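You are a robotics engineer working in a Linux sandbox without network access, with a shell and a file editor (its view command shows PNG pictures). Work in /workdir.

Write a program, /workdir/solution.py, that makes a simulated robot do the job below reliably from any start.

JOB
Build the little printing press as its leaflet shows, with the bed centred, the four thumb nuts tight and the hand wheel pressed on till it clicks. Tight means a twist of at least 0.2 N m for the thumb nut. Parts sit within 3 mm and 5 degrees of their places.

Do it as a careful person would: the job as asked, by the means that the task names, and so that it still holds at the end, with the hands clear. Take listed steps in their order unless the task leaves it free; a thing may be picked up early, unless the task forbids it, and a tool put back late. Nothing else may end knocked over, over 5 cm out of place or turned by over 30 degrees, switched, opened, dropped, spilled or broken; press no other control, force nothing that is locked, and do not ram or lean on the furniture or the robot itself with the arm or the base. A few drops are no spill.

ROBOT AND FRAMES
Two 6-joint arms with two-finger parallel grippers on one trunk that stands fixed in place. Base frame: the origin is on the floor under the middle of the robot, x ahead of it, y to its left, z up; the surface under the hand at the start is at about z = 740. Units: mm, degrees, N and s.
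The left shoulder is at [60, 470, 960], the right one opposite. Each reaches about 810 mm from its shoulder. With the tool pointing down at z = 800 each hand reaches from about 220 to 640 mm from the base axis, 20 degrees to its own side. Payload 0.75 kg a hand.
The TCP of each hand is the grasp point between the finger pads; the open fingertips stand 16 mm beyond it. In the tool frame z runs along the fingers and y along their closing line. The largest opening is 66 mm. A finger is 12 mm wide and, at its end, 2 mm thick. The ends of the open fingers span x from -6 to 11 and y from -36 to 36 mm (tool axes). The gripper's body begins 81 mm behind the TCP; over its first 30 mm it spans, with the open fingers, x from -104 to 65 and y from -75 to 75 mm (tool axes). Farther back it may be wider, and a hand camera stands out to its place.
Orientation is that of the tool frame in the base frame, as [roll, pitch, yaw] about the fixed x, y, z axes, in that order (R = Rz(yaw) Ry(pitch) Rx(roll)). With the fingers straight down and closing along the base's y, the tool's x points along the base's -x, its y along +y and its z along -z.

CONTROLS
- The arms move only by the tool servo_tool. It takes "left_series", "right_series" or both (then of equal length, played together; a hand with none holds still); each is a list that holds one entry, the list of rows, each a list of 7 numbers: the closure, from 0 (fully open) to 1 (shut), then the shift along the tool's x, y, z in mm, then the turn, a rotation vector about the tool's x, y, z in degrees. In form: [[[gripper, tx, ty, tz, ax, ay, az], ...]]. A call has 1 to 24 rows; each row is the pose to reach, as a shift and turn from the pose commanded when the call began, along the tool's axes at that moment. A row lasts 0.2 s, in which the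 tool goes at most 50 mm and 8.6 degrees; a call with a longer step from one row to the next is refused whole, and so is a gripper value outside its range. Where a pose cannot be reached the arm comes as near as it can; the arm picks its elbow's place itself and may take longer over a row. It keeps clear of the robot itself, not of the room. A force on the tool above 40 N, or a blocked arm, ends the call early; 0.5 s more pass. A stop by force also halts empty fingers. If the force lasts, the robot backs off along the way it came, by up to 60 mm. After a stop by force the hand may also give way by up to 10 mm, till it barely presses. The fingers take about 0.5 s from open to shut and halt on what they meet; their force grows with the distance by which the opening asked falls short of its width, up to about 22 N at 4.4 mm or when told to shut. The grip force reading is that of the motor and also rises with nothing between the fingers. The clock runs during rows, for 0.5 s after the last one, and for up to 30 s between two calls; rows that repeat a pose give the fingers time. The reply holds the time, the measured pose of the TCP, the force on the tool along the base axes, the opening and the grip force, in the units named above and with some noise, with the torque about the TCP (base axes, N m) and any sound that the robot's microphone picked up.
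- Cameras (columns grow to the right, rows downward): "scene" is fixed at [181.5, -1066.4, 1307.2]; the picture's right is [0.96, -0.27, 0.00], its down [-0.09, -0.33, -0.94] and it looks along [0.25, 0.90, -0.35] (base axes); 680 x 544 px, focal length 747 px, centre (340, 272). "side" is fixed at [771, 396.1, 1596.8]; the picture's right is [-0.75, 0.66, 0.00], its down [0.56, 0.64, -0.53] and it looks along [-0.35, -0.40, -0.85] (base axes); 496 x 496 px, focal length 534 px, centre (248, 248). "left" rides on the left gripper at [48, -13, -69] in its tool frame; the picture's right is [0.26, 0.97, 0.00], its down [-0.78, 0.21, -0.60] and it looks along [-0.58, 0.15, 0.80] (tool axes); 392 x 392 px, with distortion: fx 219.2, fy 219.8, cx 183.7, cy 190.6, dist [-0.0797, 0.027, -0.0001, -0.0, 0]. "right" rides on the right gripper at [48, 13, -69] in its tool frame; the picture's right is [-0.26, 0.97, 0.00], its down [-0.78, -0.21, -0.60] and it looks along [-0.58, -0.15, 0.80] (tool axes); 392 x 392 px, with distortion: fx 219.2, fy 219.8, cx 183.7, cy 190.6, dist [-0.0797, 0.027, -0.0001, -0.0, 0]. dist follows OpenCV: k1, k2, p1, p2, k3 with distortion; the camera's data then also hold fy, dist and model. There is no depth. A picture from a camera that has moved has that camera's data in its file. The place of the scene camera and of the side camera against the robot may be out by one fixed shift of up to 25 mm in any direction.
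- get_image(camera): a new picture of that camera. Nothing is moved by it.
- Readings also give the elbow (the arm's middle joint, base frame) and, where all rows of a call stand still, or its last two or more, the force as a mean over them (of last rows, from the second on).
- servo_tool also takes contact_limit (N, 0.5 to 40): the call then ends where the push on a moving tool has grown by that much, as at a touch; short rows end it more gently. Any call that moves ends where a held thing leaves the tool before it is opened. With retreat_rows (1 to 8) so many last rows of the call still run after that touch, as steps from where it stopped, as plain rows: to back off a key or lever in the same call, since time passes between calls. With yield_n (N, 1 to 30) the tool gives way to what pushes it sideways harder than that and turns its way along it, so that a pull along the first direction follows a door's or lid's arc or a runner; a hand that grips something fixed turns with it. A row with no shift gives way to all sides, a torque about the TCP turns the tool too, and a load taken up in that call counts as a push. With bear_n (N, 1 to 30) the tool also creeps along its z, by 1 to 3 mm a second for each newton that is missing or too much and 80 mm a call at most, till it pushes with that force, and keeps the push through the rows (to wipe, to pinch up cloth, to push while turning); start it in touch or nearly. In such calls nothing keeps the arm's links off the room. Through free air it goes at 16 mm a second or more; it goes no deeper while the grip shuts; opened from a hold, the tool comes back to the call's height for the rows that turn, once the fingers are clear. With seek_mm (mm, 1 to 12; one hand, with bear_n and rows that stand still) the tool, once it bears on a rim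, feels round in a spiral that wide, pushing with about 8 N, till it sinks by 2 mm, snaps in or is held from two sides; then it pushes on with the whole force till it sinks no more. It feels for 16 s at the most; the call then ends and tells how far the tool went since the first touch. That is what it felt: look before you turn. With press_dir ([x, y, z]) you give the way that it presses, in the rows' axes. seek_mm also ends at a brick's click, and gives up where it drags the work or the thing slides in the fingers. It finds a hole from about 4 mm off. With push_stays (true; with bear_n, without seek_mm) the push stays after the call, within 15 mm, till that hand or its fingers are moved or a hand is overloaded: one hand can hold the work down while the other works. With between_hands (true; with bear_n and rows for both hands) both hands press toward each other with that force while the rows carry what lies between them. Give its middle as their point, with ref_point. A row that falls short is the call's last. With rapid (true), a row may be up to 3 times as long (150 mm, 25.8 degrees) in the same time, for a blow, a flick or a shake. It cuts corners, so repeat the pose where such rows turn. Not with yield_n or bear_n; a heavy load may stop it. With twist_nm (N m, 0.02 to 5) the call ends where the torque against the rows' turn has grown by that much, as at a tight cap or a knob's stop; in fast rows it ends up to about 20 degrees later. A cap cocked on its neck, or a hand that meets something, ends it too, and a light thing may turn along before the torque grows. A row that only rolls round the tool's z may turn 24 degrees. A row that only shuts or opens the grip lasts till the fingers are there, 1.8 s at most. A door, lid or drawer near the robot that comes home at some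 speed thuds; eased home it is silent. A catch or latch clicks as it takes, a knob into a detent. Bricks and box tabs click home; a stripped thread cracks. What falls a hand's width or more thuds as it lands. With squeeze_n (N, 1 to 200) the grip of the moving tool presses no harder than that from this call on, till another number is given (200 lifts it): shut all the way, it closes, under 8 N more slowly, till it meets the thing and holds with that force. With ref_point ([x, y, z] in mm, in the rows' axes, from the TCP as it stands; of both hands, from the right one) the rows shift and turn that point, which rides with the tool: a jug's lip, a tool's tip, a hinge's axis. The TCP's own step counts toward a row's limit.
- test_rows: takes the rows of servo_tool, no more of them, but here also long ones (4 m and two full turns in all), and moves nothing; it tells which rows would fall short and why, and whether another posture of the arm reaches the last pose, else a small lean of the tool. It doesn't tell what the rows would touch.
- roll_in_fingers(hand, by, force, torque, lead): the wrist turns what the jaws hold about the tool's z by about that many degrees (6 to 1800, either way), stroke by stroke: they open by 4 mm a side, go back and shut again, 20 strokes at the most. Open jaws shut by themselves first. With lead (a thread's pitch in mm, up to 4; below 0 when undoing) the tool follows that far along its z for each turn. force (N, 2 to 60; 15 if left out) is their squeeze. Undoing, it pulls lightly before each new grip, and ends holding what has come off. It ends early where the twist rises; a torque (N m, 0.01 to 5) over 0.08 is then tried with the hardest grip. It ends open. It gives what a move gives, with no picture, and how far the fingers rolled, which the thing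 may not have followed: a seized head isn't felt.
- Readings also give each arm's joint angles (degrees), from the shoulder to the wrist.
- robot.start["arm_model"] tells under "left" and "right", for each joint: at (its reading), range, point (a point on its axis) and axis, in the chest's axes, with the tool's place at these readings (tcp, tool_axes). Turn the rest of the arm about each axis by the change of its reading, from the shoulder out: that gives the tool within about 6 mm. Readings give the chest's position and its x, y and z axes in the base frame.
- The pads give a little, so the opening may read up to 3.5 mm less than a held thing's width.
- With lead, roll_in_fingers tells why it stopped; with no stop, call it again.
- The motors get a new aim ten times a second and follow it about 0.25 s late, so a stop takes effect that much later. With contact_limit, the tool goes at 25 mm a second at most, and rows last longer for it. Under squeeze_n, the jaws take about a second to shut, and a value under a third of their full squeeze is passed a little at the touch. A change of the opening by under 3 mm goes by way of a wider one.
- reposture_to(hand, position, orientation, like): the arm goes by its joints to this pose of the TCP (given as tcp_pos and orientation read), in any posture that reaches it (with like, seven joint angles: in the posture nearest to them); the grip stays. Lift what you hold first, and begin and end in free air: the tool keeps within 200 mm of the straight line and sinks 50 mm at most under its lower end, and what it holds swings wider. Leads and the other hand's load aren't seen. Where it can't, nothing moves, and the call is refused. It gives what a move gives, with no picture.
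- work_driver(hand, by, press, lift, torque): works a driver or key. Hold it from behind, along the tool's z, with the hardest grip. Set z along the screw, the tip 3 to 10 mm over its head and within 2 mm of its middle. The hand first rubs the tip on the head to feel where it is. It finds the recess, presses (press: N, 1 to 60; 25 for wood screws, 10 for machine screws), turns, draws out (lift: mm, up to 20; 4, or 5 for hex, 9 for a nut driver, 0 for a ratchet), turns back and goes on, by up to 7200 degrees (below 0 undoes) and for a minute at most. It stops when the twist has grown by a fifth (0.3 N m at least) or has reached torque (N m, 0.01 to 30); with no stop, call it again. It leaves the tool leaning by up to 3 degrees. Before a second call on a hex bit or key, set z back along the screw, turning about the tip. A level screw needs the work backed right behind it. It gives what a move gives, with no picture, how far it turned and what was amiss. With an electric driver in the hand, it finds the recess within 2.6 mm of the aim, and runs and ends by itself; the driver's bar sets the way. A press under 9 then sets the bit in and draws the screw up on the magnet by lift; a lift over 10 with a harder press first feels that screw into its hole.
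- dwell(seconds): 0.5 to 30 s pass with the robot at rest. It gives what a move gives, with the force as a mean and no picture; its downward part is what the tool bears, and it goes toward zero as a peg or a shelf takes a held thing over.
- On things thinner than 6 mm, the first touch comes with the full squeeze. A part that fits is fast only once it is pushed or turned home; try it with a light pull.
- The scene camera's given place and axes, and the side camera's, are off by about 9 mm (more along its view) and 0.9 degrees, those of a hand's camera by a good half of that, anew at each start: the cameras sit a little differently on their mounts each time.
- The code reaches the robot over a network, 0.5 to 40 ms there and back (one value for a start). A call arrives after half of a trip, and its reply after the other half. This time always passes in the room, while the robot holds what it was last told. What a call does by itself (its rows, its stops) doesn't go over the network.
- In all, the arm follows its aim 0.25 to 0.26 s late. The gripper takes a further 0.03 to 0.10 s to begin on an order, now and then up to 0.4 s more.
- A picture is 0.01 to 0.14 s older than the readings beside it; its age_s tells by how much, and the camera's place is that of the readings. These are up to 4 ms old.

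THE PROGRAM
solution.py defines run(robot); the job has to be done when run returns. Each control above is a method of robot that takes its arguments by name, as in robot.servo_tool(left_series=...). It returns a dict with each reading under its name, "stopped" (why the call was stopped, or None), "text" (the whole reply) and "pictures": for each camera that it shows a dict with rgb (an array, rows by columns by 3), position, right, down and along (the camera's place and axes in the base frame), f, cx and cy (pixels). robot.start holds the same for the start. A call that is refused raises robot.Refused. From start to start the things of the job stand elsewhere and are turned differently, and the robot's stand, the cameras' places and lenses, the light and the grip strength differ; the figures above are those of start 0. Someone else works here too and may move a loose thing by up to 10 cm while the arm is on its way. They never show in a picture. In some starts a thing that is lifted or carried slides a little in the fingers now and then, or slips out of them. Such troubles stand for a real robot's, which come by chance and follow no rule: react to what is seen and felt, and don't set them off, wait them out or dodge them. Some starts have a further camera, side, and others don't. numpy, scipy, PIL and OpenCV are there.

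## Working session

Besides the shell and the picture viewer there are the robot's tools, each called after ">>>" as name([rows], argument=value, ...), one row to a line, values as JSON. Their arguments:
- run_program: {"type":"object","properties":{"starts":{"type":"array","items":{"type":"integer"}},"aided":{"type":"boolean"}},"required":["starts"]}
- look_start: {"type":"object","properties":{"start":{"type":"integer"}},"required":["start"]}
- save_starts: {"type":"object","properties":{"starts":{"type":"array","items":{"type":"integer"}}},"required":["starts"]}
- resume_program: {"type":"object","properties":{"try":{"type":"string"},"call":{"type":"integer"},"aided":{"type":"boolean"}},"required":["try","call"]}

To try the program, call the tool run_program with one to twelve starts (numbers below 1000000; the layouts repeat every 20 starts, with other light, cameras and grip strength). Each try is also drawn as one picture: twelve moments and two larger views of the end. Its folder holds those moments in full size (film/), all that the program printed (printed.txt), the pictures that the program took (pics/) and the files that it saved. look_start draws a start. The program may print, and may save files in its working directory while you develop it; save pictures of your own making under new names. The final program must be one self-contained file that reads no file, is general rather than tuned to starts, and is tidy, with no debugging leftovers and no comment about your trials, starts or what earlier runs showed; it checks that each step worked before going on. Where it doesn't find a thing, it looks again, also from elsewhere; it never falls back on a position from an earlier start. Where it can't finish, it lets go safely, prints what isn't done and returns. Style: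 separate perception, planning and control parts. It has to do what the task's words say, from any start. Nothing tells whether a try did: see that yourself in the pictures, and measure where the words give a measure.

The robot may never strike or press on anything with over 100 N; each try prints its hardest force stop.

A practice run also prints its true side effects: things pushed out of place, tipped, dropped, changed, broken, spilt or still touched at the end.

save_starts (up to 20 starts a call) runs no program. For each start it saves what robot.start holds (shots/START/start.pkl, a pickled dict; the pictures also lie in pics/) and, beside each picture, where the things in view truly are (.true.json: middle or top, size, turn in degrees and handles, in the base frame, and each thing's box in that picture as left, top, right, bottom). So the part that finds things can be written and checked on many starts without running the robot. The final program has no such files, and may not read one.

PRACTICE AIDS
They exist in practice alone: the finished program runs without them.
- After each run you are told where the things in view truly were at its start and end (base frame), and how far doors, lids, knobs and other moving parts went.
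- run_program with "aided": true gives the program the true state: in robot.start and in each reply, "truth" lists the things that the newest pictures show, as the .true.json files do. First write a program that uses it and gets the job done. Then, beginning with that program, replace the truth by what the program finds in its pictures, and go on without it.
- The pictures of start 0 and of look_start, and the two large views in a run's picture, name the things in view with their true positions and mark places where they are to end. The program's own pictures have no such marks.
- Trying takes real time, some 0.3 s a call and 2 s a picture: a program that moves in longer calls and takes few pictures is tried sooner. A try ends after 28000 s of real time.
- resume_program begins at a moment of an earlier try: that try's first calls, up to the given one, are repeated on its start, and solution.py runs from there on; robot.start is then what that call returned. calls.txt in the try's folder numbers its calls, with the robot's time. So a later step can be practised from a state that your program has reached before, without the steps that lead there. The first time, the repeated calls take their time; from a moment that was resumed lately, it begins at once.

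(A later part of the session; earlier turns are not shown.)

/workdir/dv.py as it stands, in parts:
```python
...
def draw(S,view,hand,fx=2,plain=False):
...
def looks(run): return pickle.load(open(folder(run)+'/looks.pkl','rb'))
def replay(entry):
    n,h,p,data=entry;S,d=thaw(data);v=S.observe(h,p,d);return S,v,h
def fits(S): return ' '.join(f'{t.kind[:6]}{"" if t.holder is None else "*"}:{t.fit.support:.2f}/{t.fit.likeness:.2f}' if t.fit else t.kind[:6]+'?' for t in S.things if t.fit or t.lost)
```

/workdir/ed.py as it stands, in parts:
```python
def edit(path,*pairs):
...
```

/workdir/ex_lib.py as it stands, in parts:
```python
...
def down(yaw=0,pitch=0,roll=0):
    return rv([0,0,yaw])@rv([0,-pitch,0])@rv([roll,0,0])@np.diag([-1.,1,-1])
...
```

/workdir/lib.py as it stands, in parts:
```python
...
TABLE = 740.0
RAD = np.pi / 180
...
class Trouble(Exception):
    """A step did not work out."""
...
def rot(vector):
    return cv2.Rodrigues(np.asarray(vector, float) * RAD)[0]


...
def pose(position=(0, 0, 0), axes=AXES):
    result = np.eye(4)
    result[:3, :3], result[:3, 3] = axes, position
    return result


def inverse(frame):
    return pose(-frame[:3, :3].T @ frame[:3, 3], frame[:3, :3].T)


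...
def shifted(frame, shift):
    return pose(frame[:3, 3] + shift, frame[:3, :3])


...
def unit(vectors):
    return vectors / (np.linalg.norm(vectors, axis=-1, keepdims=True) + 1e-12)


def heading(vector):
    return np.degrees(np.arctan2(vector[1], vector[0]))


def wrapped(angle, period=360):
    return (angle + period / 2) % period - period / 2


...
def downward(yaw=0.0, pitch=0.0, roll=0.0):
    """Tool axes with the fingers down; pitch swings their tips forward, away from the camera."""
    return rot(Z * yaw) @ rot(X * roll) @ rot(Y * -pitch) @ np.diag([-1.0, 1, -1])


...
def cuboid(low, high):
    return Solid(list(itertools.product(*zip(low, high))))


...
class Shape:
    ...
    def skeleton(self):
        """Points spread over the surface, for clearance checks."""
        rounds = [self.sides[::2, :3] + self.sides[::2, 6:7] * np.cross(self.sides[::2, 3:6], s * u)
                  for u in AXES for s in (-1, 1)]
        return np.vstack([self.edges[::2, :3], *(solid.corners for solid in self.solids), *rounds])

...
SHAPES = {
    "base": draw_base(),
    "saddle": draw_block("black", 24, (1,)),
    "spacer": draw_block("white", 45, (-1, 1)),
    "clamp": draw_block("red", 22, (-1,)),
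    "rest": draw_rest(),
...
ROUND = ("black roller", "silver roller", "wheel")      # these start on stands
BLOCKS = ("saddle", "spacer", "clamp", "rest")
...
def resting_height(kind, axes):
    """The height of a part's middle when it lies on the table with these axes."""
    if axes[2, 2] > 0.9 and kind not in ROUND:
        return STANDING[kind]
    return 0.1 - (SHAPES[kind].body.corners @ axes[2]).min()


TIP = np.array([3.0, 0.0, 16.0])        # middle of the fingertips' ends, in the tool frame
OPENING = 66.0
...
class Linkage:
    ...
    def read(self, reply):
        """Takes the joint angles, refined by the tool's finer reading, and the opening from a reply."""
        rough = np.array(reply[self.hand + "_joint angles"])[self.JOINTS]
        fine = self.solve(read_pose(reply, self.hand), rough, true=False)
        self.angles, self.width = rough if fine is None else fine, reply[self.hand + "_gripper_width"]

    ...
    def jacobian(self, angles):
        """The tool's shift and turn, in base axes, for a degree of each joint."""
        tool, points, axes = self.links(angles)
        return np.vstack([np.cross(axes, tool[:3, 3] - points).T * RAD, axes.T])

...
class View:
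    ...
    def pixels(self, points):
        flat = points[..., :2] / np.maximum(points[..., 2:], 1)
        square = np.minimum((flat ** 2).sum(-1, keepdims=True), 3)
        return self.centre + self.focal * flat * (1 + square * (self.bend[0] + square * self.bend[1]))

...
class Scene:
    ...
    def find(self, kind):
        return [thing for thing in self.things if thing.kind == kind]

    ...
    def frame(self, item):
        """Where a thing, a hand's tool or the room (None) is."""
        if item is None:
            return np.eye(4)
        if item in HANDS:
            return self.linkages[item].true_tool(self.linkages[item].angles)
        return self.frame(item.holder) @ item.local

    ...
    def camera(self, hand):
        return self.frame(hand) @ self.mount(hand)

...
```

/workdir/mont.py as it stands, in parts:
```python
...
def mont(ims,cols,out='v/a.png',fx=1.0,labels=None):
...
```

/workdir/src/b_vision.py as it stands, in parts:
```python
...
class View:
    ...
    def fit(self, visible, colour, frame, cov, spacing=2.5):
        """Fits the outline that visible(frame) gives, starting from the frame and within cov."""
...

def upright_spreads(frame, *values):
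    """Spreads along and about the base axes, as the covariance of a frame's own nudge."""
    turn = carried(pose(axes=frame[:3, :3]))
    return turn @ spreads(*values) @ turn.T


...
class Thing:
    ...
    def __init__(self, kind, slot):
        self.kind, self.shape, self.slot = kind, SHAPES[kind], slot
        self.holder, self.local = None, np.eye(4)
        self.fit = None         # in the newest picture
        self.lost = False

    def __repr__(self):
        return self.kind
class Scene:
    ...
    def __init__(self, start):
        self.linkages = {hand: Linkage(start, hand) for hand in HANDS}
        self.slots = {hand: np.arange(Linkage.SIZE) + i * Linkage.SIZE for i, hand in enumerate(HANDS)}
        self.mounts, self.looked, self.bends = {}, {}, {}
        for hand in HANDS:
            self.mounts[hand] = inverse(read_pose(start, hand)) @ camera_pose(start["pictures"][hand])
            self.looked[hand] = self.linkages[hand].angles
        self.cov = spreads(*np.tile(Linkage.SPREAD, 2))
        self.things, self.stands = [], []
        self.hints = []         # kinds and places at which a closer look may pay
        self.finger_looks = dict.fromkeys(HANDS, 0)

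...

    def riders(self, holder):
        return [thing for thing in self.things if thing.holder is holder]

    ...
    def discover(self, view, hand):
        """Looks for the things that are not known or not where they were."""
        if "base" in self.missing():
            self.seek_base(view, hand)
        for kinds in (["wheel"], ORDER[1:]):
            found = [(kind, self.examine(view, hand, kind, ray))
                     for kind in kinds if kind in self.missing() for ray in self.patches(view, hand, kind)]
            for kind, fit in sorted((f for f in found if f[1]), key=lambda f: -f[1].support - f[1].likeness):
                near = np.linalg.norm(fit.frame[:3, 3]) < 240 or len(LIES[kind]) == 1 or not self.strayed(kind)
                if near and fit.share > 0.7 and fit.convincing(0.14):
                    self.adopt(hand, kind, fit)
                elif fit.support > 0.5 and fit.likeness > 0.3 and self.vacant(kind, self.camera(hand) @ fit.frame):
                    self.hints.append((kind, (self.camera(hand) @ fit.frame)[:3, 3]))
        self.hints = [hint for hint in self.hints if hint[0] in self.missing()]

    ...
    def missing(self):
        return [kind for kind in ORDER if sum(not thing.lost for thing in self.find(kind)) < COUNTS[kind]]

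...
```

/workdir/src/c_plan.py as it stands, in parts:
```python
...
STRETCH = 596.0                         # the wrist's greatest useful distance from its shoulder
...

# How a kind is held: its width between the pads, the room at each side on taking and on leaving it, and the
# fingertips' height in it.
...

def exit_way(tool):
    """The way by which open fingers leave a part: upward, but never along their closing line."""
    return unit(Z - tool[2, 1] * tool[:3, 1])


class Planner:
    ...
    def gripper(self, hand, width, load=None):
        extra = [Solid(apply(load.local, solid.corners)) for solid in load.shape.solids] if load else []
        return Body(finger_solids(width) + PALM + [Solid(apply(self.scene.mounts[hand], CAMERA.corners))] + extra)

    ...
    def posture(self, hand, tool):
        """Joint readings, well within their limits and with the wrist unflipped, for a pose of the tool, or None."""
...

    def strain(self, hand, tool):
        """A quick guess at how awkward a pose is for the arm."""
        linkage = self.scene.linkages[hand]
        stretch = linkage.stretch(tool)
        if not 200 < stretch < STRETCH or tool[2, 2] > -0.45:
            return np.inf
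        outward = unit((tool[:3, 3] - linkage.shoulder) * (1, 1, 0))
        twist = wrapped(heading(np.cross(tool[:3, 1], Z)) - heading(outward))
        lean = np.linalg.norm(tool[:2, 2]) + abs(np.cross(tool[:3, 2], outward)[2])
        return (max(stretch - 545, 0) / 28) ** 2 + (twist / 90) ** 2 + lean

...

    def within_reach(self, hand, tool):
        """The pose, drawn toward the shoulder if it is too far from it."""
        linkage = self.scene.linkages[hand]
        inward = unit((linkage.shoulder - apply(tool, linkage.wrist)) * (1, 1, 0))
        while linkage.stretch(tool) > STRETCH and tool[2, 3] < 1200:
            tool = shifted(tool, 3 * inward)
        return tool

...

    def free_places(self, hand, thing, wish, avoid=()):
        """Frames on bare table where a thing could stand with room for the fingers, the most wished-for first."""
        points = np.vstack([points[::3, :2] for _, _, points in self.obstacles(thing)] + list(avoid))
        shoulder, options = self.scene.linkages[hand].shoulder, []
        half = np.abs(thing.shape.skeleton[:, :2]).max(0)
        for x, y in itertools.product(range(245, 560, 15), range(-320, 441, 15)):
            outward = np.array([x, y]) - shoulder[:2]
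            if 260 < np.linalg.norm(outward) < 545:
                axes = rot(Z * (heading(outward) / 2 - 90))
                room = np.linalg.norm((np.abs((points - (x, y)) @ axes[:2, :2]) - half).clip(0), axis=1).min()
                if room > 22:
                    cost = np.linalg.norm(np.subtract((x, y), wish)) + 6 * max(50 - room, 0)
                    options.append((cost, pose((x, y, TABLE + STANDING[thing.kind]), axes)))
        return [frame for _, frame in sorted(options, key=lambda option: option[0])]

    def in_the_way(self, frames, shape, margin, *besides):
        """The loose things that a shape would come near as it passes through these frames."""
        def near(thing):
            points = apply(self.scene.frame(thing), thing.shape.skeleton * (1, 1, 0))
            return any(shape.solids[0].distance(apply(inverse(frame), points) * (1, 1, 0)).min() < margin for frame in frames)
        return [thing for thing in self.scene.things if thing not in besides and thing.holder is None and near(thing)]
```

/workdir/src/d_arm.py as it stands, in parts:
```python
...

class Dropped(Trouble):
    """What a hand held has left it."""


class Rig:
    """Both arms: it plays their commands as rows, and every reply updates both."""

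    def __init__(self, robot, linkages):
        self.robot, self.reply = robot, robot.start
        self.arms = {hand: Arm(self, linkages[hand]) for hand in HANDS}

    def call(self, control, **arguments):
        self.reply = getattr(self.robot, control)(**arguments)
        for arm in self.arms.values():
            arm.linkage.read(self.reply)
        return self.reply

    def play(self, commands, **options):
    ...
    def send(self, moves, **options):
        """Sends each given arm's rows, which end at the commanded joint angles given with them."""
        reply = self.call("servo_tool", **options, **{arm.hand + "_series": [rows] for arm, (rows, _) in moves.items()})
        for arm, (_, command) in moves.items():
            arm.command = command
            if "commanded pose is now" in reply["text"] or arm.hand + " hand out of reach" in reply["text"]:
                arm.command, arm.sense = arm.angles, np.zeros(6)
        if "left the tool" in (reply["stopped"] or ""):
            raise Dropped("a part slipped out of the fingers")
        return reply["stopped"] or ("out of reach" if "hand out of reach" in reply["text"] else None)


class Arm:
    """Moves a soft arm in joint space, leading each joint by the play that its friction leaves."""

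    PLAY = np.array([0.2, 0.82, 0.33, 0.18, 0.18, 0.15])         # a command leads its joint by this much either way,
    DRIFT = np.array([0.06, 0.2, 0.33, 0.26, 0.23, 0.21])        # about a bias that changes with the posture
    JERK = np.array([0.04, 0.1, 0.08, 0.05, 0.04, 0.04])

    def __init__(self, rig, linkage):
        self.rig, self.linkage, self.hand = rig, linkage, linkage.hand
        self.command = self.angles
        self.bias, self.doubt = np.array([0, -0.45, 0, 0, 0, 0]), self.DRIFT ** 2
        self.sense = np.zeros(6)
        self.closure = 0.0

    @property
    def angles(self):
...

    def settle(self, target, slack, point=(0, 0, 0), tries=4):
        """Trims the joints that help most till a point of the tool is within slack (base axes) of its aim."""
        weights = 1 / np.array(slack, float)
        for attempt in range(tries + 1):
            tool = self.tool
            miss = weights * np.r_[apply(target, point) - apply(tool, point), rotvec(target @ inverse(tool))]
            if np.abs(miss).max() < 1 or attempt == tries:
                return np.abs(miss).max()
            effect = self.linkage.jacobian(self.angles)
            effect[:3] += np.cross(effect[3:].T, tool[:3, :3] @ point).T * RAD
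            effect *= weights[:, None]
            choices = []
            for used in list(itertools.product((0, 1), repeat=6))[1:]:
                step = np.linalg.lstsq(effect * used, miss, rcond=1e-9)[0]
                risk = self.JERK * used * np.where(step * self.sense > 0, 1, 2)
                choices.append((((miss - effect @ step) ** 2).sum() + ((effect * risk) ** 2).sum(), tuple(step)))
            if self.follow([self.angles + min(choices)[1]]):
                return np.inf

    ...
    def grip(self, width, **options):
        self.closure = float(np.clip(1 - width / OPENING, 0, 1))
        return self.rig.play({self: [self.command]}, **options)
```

```bash
cd /workdir && head -60 runs/022_start43/printed.txt | cut -c1-200
```

```text
peck clamp [0 0] [ 0.4 -0.3 41.3  0.   0.2 -0.1]
   slide 36.5 None [-0.1  0.4 37.4 -0.1 -0.1 -0.1] [1.8, -2.0, 5.6]
   slide 32.9 0.9 [-0.6  0.4 31.4 -0.  -0.  -0.1] [1.6, -1.5, 4.2]
   slide 16.5 -0.6 [-0.1  0.5 18.2  0.3 -0.2  0.1] [3.0, -2.3, 5.2]
   slide -1 1.1 [ 0.1  0.9 -0.1  0.2 -0.1 -0.1] [2.0, -0.9, 8.2]
seated clamp [ 0.   0.1 -0.1 -0.1 -0.  -0.2] [   95.4    74.2    53.4 27975.2  8300.4]
== clamp call 467 clock 660.3 real 59
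in hand [-1.8  0.3 12.6] [-126.1  126.1   -2.7]
peck nut [0 0] [ 1.   0.5 21.4  0.  -0.8 -0.4]
   slide 14.5 None [ 0.1  0.  16.4  0.3 -0.2 -0.3] [3.1, -3.9, 8.6]
   slide 11.9 1.9 [ 0.4  0.2 16.4  0.2 -0.4  0.1] [1.2, -1.9, 11.9]
peck nut [0 0] [-0.  -0.2 19.  -0.8  0.4  0. ]
   slide 14.5 None [-0.6  0.3 16.3 -0.   0.1  0.1] [11.7, -14.4, 0.8]
   slide 11.8 1.8 [-0.   0.9 16.1  0.4 -0.4 -0. ] [-5.1, 8.7, 11.8]
peck nut [1.3 0. ] [ 1.6  0.6 18.8  0.3  0.5 -0.1]
   slide 14.5 None [ 0.7  0.5 16.6 -0.1  0.1  0.2] [5.1, -6.7, 10.1]
   slide 12.1 2.1 [ 1.6  1.1 16.3  0.3 -0.2  0.2] [5.8, -6.1, 13.9]
peck nut [0.4 1.2] [ 0.4  2.2 18.1 -0.4 -0.1  0.2]
   slide 14.5 None [-1.   2.  12.5 -0.2 -0.1  0.2] [6.9, -7.1, 4.4]
   slide 8.5 -1.0 [-1.   1.8  9.   0.   0.2 -0.1] [-0.8, 2.9, 1.1]
on 707.1 [ 0.7  0.7 21.5] tw -43.0 lag -0.26 [-0.8, 2.9, 1.1] 0.04 25.8 33.5  
turn 712.5 [ 1.3 -0.  19.4] tw 164.3 lag 0.72 [2.3, -2.5, 2.3] 0.09 26.6 9.5  
level 8.2 [ 0.3  0.4  8.7 -0.3  0.2 -0.1] [   86.1    74.1   100.  22037.5  8305.5]
turn 727.1 [-2.1  1.5 22.7] tw 164.5 lag 0.50 [5.7, -8.3, 0.0] 0.08 25.9 9.3  
level 7.6 [-0.   0.1  7.2 -0.2  0.4  0. ] [   91.9    76.6   100.  21123.9  7960.1]
turn 740.1 [-1.6  0.8 20.2] tw 164.5 lag 0.48 [2.2, -3.9, 0.3] -0.03 25.5 8.7  
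level 6.1 [-0.   0.1  5.9 -0.2  0.4 -0. ] [   93.2    77.1   100.  20935.6  8510.7]
turn 752.0 [-0.6  0.4 21.2] tw 164.4 lag 0.60 [1.6, -2.4, -0.2] 0.07 25.6 8.4  
level 4.8 [-0.   0.1  4.7 -0.2  0.3 -0. ] [   89.3    75.8   100.  20377.9  8258.5]
turn 764.1 [-0.6  0.7 18.8] tw 164.3 lag 0.72 [-0.8, 1.6, -0.2] 0.06 25.9 7.8  
level 3.6 [-0.   0.   3.8 -0.1  0.2 -0. ] [   91.3    76.4   100.  20808.7  7683.7]
turn 776.5 [ 0.   0.2 19.2] tw 164.3 lag 0.65 [5.5, -7.1, -0.5] 0.01 26.9 5.4  
level 2.7 [ 0.   0.1  2.6 -0.2  0.2  0. ] [   89.     76.1    80.1 20254.3  5872.5]
turn 788.3 [-1.1  1.1 16.8] tw 164.2 lag 0.80 [5.2, -7.7, 1.7] 0.03 26.0 7.9  
level 1.5 [-0.   0.   1.6 -0.1  0.2 -0. ] [   93.2    76.2    80.2 20849.8  6441.4]
turn 798.5 [-13.3   0.9  16.5] tw -31.4 lag 0.00 [0.1, 0.4, 1.1] -0.03 5.4 0.3 stopped in row 8 (left hand): the torque grew by the amount  
]
right_moment: [-0.03, -0.01, -0.02]
right_gripper_width: 29.8
right_gripper_force: 0.0
right_joint angles: [31.7, -39.1, 0.0, 136.7, -4.1, 70.5, 35.9]
right_elbow: [-63.4, -543.4, 1226.8]
left joints allow a turn about the tool's z of: [200.0, -140.0]
chest position: [-0.0, -0.1, 960.0]
chest axes: [[1.0, 0.0, 0.0], [0.0, 1.0, 0.0], [0.0, 0.0, 1.0]]
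stops so far: 1, the hardest at 40 N
stopped in row 8 (left hand): the torque grew by the amount asked; the commanded pose is now the measured one
level 1.2 [-0.   0.   1.6 -0.1  0.2 -0. ]
hard 804.1 [ 0.2 -1.6 15.2] tw -56.8 lag 0.66 [-5.4, 9.3, 0.4] 0.02 24.7 33.3  
tight 805.2 [ 0.1 -1.5 15.1] tw -55.5 lag 2.39 [-1.7, 1.5, 1.4] 0.25 25.0 32.7  
tight 806.3 [-0.8 -1.2 15. ] tw -52.5 lag 2.35 [-6.4, 8.5, 0.9] 0.29 24.5 33.4  
tight 807.5 [-1.2 -1.  15. ] tw -49.5 lag 2.34 [-6.6, 8.6, 2.9] 0.3 24.4 33.0  
tight 808.6 [-1.5 -0.9 15. ] tw -46.4 lag 2.26 [-10.6, 13.7, 1.8] 0.27 23.9 32.8  
tight 809.7 [-1.6 -0.6 15. ] tw -44.0 lag 2.86 [-7.8, 7.8, 5.0] 0.42 23.8 32.9  
== nut call 577 clock 813.0 real 372
in hand [-0.2  0.2 12.1] [-126.6  126.6   -1.6]
peck nut [0 0] [-0.1  0.2 19.7 -0.  -0.1 -0.1]
   slide 14.5 None [-0.2  1.  14.7  0.1 -0.2  0.1] [1.0, -1.4, 4.2]
   slide 10.2 0.2 [ 0.4  1.5 10.2  0.1 -0.3  0.2] [1.9, -1.5, 4.7]
on 838.3 [ 1.5 -0.6 22.4] tw -44.2 lag 0.41 [1.9, -1.5, 4.7] -0.03 25.8 33.1  
```

```bash
cd /workdir && cat mont.py; python3 - <<'E'
from dv import *
K=looks('022_start43');print([(i,k[0]) for i,k in enumerate(K)])
ims=[];lab=[]
for i in (9,11,12,14,21,22,27,28):
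    S,v,h=replay(K[i]);
    nut=[t for t in S.find('nut') if t.holder is not None][-1]
    seen=inverse(S.camera(h))@S.frame(nut);p=v.pixels(seen[None,:3,3])[0]
    fx=3.5
    for plain in (False,):
        im=draw(S,v,h,fx,plain);c=((391-p)*fx).astype(int);r=200
        im=np.pad(im,((r,r),(r,r),(0,0)))[c[1]:c[1]+2*r,c[0]:c[0]+2*r]
        ims.append(im);lab.append(f'{i} c{K[i][0]}')
    print(i,nut.holder,nut.local[:3,3],heading(S.frame(h)[:3,0]),heading(S.frame(S.find('base')[0])[:3,0]),fits(S))
mont.mont(ims,4,labels=lab)
E
```

```text
import cv2,numpy as np,pickle,sys
def mont(ims,cols,out='v/a.png',fx=1.0,labels=None):
    ims=[cv2.resize(i,None,fx=fx,fy=fx,interpolation=cv2.INTER_CUBIC) for i in ims]
    H=max(i.shape[0] for i in ims);W=max(i.shape[1] for i in ims)
    rows=-(-len(ims)//cols);o=np.zeros((rows*H,cols*W,3),np.uint8)
    for k,i in enumerate(ims):
        i=i.copy()
        if labels is not None: cv2.putText(i,str(labels[k]),(3,16),0,.55,(0,255,255),1)
        o[k//cols*H:k//cols*H+i.shape[0],k%cols*W:k%cols*W+i.shape[1]]=i
    cv2.imwrite(out,o)
def up(rgb,gain=True):
    im=rgb[::-1,::-1,::-1] if rgb.shape[0]==392 else rgb[:,:,::-1]
    im=im.astype(np.float32)
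    if gain: im=255*(np.clip(im/np.percentile(im,99.5),0,1))**.75
    return np.ascontiguousarray(im.astype(np.uint8))
if __name__=='__main__':
    L=pickle.load(open(sys.argv[1]+'/log.pkl','rb'));P=[e for e in L if e['kind']=='pic']
    idx=eval(sys.argv[2]) if len(sys.argv)>2 else range(len(P))
    idx=[i for i in idx if i<len(P)]
    mont([up(P[i]['pic']['rgb']) for i in idx],int(sys.argv[3]) if len(sys.argv)>3 else 5,fx=float(sys.argv[4]) if len(sys.argv)>4 else 1,labels=idx)
[(0, 445), (1, 447), (2, 453), (3, 455), (4, 457), (5, 467), (6, 469), (7, 471), (8, 477), (9, 479), (10, 481), (11, 490), (12, 497), (13, 506), (14, 518), (15, 525), (16, 532), (17, 539), (18, 546), (19, 553), (20, 560), (21, 565), (22, 577), (23, 579), (24, 581), (25, 589), (26, 591), (27, 592), (28, 594), (29, 604), (30, 610), (31, 617), (32, 622), (33, 629), (34, 636), (35, 643), (36, 661)]
9 left [-1.9  0.3 12.6] 172.73740993291923 -97.51812008329932 base:0.93/0.75 clamp*:1.00/0.75 nut*:0.88/0.76 rest*:0.81/0.49
11 left [-1.8  0.3 12.5] 172.52177321041341 -97.53052593847147 base:0.99/0.79 clamp*:1.00/0.76 nut*:0.90/0.74 rest*:0.91/0.48
12 left [-1.8  0.3 12.5] 172.3491276701179 -97.53156034821016 base:1.00/0.83 clamp*:1.00/0.76 nut*:0.86/0.74 rest*:0.90/0.47
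14 base [-59.7  28.4 121.7] -66.2886072740512 -97.55142738700576 base:1.00/0.75 clamp*:1.00/0.82 saddle*:0.65/0.25 nut*:0.86/0.74 rest*:0.99/0.79 spacer*:1.00/0.76
21 base [-60.   28.  114.6] -173.5854545409247 -97.57940401733451 nut:0.83/0.81 bed:0.88/0.55
22 base [-60.   28.  114.6] 172.36826892588212 -97.58113974158174 clamp*:0.68/0.65
27 base [-60.   28.  114.6] 172.29476634089824 -100.602898921477 base:0.93/0.77 nut*:0.67/0.58
28 base [-60.   28.1 114.9] 169.54438686462638 -100.64714258104307 base:1.00/0.76 nut*:0.89/0.61 nut*:0.85/0.79 spacer*:1.00/0.65
```

View /workdir/v/a.png

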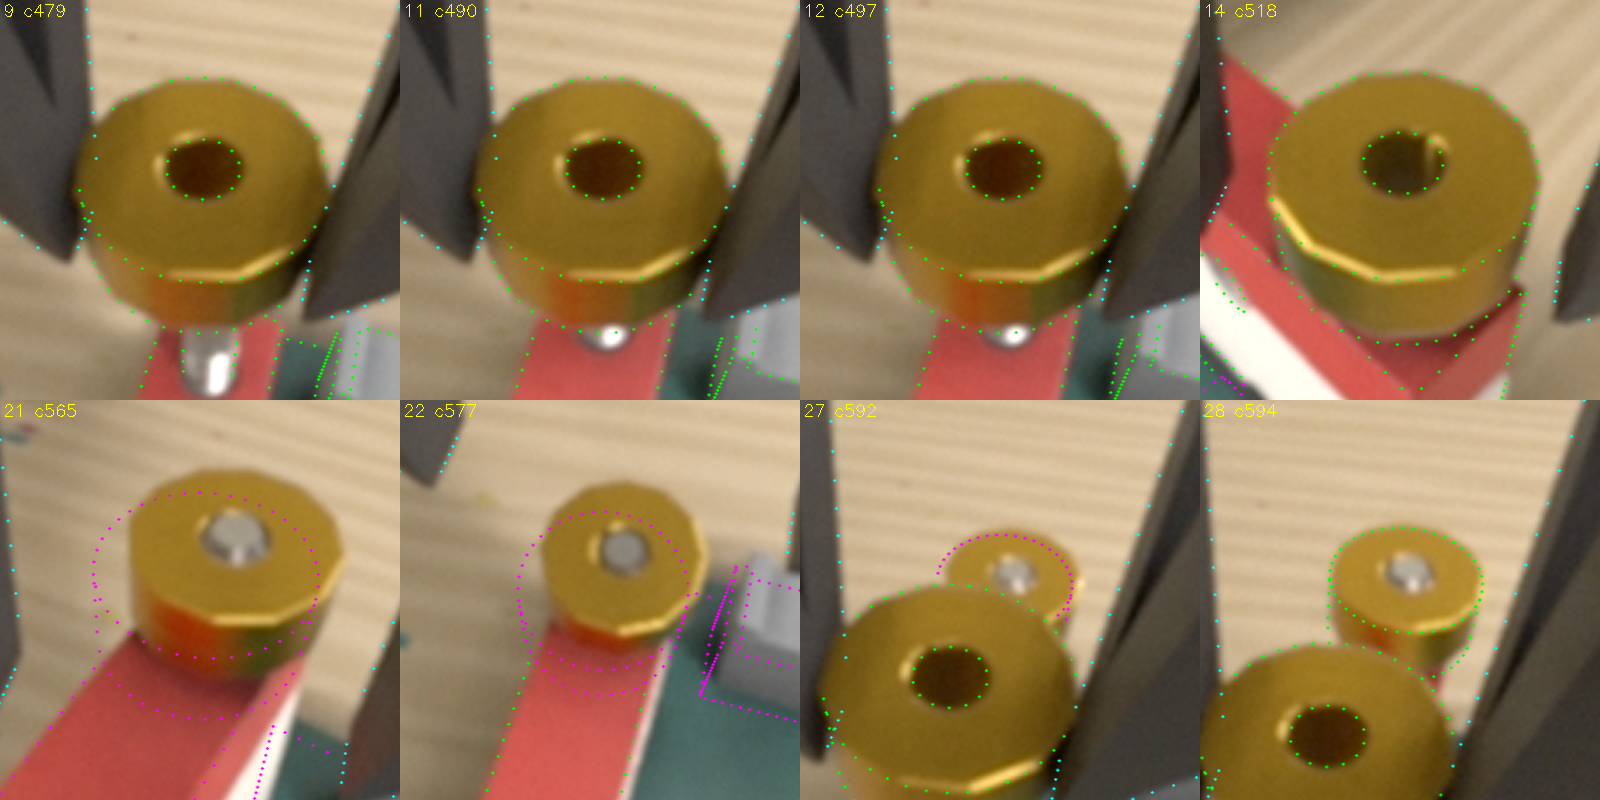

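```bash
cd /workdir
python3 - <<'E'
from ed import edit
edit('src/c_plan.py',
(("# How a kind is held","def exit_way"),'''# How a kind is held: the room at each side of it on taking and on leaving it, and the fingertips' height in it.
Hold = collections.namedtuple("Hold", "room ease tip")
HOLDS = {"saddle": Hold(8, 5, 1), "spacer": Hold(8, 5, 11), "clamp": Hold(8, 5, 1.5), "rest": Hold(8, 5, 5),
         "nut": Hold(7, 5, -2.5), "bed": Hold(4, 1.7, -2.6), "wheel": Hold(6, 5, -4),
         "black roller": Hold(5, 4, -5), "silver roller": Hold(5, 3.5, -4)}

# A grasp is a pose of the tool in a part's frame. A plan adds by which of its symmetries the part is taken, and
# the frame at which it is put down.
Grasp = collections.namedtuple("Grasp", "cost tool width room")
Plan = collections.namedtuple("Plan", "cost grasp turn goal")


@functools.cache
def symmetries(kind):
    """The turns that leave a kind of part as it is."""
    spins = range(0, 360, 15) if kind == "nut" else (0,) if kind in ("silver roller", "wheel") else (0, 180)
    rolls = range(0, 360, 6) if kind in ROUND else (0, 180) if kind in ("spacer", "nut") else (0,)
    return np.array([pose(axes=rot(Z * spin) @ rot(Y * roll)) for spin in spins for roll in rolls])


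@functools.cache
def grasps(kind, final):
    """The grasps of a kind, the cheapest first. Final ones suit its seat; the others take it however it lies."""
    steepest = 0 if final and kind == "nut" else 24 if final and kind in BLOCKS else 56
    pitches = [pitch for pitch in (*range(0, 57, 8), -10, -20) if abs(pitch) <= steepest]
    yaws = (-90,) if final and kind == "wheel" else (90, -90) if kind in ("silver roller", "wheel") else (90,)
    rolls = (0, 90, -90, 180) if kind in BLOCKS and not final else (0,)
    result = []
    for roll, yaw, pitch in itertools.product(rolls, yaws, pitches):
        corners, axes = SHAPES[kind].solids[0].corners @ rot(Y * roll), downward(yaw, pitch)
        low, high = corners.min(0), corners.max(0)
        if kind in BLOCKS:
            shifts = (-13, 18) if roll % 180 and kind != "rest" else (0,) if final else (0, -20, 20)
        else:
            shifts = (0, -8, 8, -14, 14) if "roller" in kind else (0,) if kind != "bed" else (-5,) if final else (0, -30, 30)
        for shift, room in itertools.product(shifts, (HOLDS[kind].room, 3)):
            height = (high[2] - 13 if roll else HOLDS[kind].tip) + 4 * abs(np.sin(pitch * RAD))
            tip = TIP * (kind != "nut" or pitch != 0, 1, 1)
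            tool = pose(axes=rot(Y * roll)) @ pose(((low[0] + high[0]) / 2, shift, height) - axes @ tip, axes)
            result.append(Grasp(abs(pitch) / 16 + abs(shift) / 15 + 9 * (room == 3), tool, round(high[0] - low[0]), room))
    return sorted(result, key=lambda grasp: grasp.cost)


'''),
(("    def strain(self","    def within_reach"),'''    def strain(self, hand, tools):
        """A quick guess at how awkward each of these poses is for the arm."""
        linkage = self.scene.linkages[hand]
        stretch = np.linalg.norm(tools[:, :3] @ (*linkage.wrist, 1) - linkage.shoulder, axis=1)
        outward = unit((tools[:, :3, 3] - linkage.shoulder) * (1, 1, 0))
        twist = wrapped(heading(np.cross(tools[:, :3, 1], Z).T) - heading(outward.T))
        lean = np.linalg.norm(tools[:, :2, 2], axis=1) + np.abs(np.cross(tools[:, :3, 2], outward)[:, 2])
        cost = ((stretch - 545).clip(0) / 28) ** 2 + (twist / 90) ** 2 + lean + 4 * tools[:, 2, 1] ** 2
        return np.where((200 < stretch) & (stretch < STRETCH) & (tools[:, 2, 2] < -0.5), cost, np.inf)

    def best_frame(self, hand, frames, grasp, room, obstacles, floor, bound):
        """The least cost below bound of holding a part at one of these frames by a grasp, and that frame's index."""
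        tools, best = frames @ grasp.tool, (bound, None)
        strains = self.strain(hand, tools)
        for i in np.argsort(strains)[:12]:
            if strains[i] >= best[0]:
                break
            body, cost = self.gripper(hand, grasp.width + 2 * room), 0
            for rise in (0, 15, 35, 60, 85):
                gap, low = self.gap(body, shifted(tools[i], exit_way(tools[i]) * rise), obstacles)
                cost = max(cost, strains[i] + (max(11 - gap, 0) / 3) ** 2) if gap > 0 and low > floor else np.inf
                if cost >= best[0]:
                    break
            if cost < best[0] and self.posture(hand, tools[i]) is not None:
                best = cost, i
        return best

    def transfer(self, hand, thing, goals, final=False, frame=None):
        """The best plan for taking a thing from where it is (or from the frame) to one of the goals, or None."""
        frame = self.scene.frame(thing) if frame is None else frame
        obstacles, turns, best = self.obstacles(thing), symmetries(thing.kind), Plan(40, None, None, None)
        goals = np.concatenate([goal @ turns for goal in goals])
        floor = TABLE + (4.5 if self.scene.on_stand(frame) else 1.5)
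        for grasp in grasps(thing.kind, final):
            if grasp.cost > best.cost:
                break
            bound = best.cost - grasp.cost - self.strain(hand, goals @ grasp.tool).min()
            taking, i = self.best_frame(hand, frame @ turns, grasp, grasp.room, obstacles, floor, bound)
            if i is not None:
                bound = best.cost - grasp.cost - taking
                leaving, j = self.best_frame(hand, goals, grasp, HOLDS[thing.kind].ease, obstacles, TABLE + 1.5, bound)
                if j is not None:
                    best = Plan(grasp.cost + taking + leaving, grasp, turns[i], goals[j])
        return None if best.grasp is None else best

'''),
(("    def free_places(self","    def in_the_way"),'''    def lookouts(self, hand, place):
        """Poses of the empty hand from which its camera sees a place from near, and from several sides."""
        body, obstacles = self.gripper(hand, OPENING), self.obstacles()
        for turn in (0, 55, -55):
            axes = downward(heading(place - self.scene.linkages[hand].shoulder) + turn)
            tools = (self.within_reach(hand, pose((*(place + 25 * axes[:, 0])[:2], TABLE + height), axes))
                     for height in range(115, 200, 12))
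            tool = next((tool for tool in tools if self.gap(body, tool, obstacles)[0] > 22), None)
            if tool is not None and np.linalg.norm((tool[:3, 3] - place)[:2]) < 170 and self.posture(hand, tool) is not None:
                yield tool

    def free_places(self, hand, thing, lie, wish, avoid=()):
        """Places on bare table with room for a thing and the fingers, the most wished-for first. Each is a list of
        frames, for the turns in which the thing fits there."""
        def cells(points):
            return ((points[..., :2] + 600) / 2).astype(np.int32).clip(0, 799)

        stands = [stand + cuboid((-45, -70, 0), (45, 70, 1)).corners for stand in self.scene.stands]
        bare = np.ones((800, 800), np.uint8)
        for points in [points for _, _, points in self.obstacles(thing)] + stands + list(avoid):
            cv2.fillConvexPoly(bare, cv2.convexHull(cells(points)[:, ::-1].copy()), 0)
        room = 2 * cv2.distanceTransform(bare, cv2.DIST_L2, 5)
        turns = [rot(Z * yaw) @ lie for yaw in range(0, 360, 20)]
        prints = np.array([thing.shape.skeleton[::3] @ axes.T for axes in turns])
        options = []
        for x, y in itertools.product(range(245, 560, 15), range(-320, 441, 15)):
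            place = np.array([x, y, TABLE + resting_height(thing.kind, lie)])
            if 260 < np.linalg.norm((place - self.scene.linkages[hand].shoulder)[:2]) < 530:
                rooms = room[tuple(cells(place + prints).T)].min(0)
                if rooms.max() > 22:
                    cost = np.linalg.norm(place[:2] - wish) + 5 * max(60 - np.median(rooms), 0)
                    frames = [pose(place, axes) for axes, free in zip(turns, rooms) if free > max(22, min(rooms.max() - 8, 40))]
                    options.append((cost, place, frames))
        chosen = []
        for _, place, frames in sorted(options, key=lambda option: option[0]):
            if len(chosen) < 5 and all(np.linalg.norm(place - others[0][:3, 3]) > 40 for others in chosen):
                chosen.append(frames)
        return chosen

'''))
edit('src/b_vision.py',
("    def riders(self, holder):",'''    def on_stand(self, frame):
        return any(np.linalg.norm(frame[:2, 3] - stand[:2]) < 45 for stand in self.stands)

    def riders(self, holder):'''),
("# kinds and places at which a closer look may pay","# scores, kinds and places at which a closer look may pay"),
("self.hints.append((kind, (self.camera(hand) @ fit.frame)[:3, 3]))","self.hints.append((fit.support + fit.likeness, kind, (self.camera(hand) @ fit.frame)[:3, 3]))"),
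("if hint[0] in self.missing()]","if hint[1] in self.missing()]"),
('''def upright_spreads(frame, *values):
    """Spreads along and about the base axes, as the covariance of a frame's own nudge."""''','''def outer_spreads(frame, *values):
    """Spreads along and about the axes in which a frame is given, as the covariance of its own nudge."""'''),
("        self.lost = False\n","        self.lost = False\n        self.grasp = None       # by which it was last taken\n"),
)
s=open('src/b_vision.py').read().replace('upright_spreads','outer_spreads');open('src/b_vision.py','w').write(s)

edit('src/d_arm.py',
('''        self.reply = getattr(self.robot, control)(**arguments)
''','''        try:
            self.reply = getattr(self.robot, control)(**arguments)
        except self.robot.Refused as refusal:
            raise Trouble(f"a call was refused: {refusal}") from refusal
'''),
('''        if "left the tool" in (reply["stopped"] or ""):
            raise Dropped("a part slipped out of the fingers")
''','''        if any(arm.held and arm.linkage.width < arm.held - 6 for arm in moves):
            raise Trouble("a part slipped out of the fingers")
'''),
(('class Dropped','class Rig'),''),
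("    JERK = np.array([0.04, 0.1, 0.08, 0.05, 0.04, 0.04])\n","    JERK = np.array([0.04, 0.1, 0.08, 0.05, 0.04, 0.04])\n    STIFFNESS = np.array([1.05, 4, 4, 0.17, 0.65, 0.14])         # N m for a degree\n"),
("        self.closure = 0.0\n","        self.closure, self.held = 0.0, None                      # held is the width of what the fingers carry\n"),
('''            effect = self.linkage.jacobian(self.angles)
            effect[:3] += np.cross(effect[3:].T, tool[:3, :3] @ point).T * RAD
            effect *= weights[:, None]
''','''            effect = self.effect(point) * weights[:, None]
'''),
("    def settle(self",'''    def effect(self, point):
        """The shift of a point of the tool and its turn, in base axes, for a degree of each joint."""
        effect = self.linkage.jacobian(self.angles)
        effect[:3] += np.cross(effect[3:].T, self.tool[:3, :3] @ point).T * RAD
        return effect

    def straining(self, force, point):
        """The command that makes a point of the tool push with a force (base axes) where it is."""
        twists = force @ self.effect(point)[:3] / RAD / 1000 / self.STIFFNESS
        self.sense = np.sign(twists) * (np.abs(twists) > self.JERK)
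        return self.angles + self.bias + self.sense * self.PLAY + twists

    def settle(self'''),
("        self.closure = float(np.clip(1 - width / OPENING, 0, 1))\n","        self.closure, self.held = float(np.clip(1 - width / OPENING, 0, 1)), None\n"),
)
E
grep -n "hints" *.py | head
```

```text
lib.py:679:        self.hints = []         # kinds and places at which a closer look may pay
lib.py:865:                    self.hints.append((kind, (self.camera(hand) @ fit.frame)[:3, 3]))
lib.py:866:        self.hints = [hint for hint in self.hints if hint[0] in self.missing()]
solution.py:679:        self.hints = []         # kinds and places at which a closer look may pay
solution.py:865:                    self.hints.append((kind, (self.camera(hand) @ fit.frame)[:3, 3]))
solution.py:866:        self.hints = [hint for hint in self.hints if hint[0] in self.missing()]
solution.py:1787:    if not hasattr(S, "hints"): S.hints, S.stands = [], []
tv.py:7:    print(run[5:],'%.0fs'%(time.time()-t0),'missing',S.missing(),[t for t in S.things if t.lost],'hints',[(k,p[:2].round()) for k,p in S.hints][:5],'odd',[(t,t.local[:3,3].round()) for t in S.things if t.local[2,2]<.99],[S.frame(t)[:2,3].round() for k in('black roller','silver roller') for t in S.find(k)])
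```

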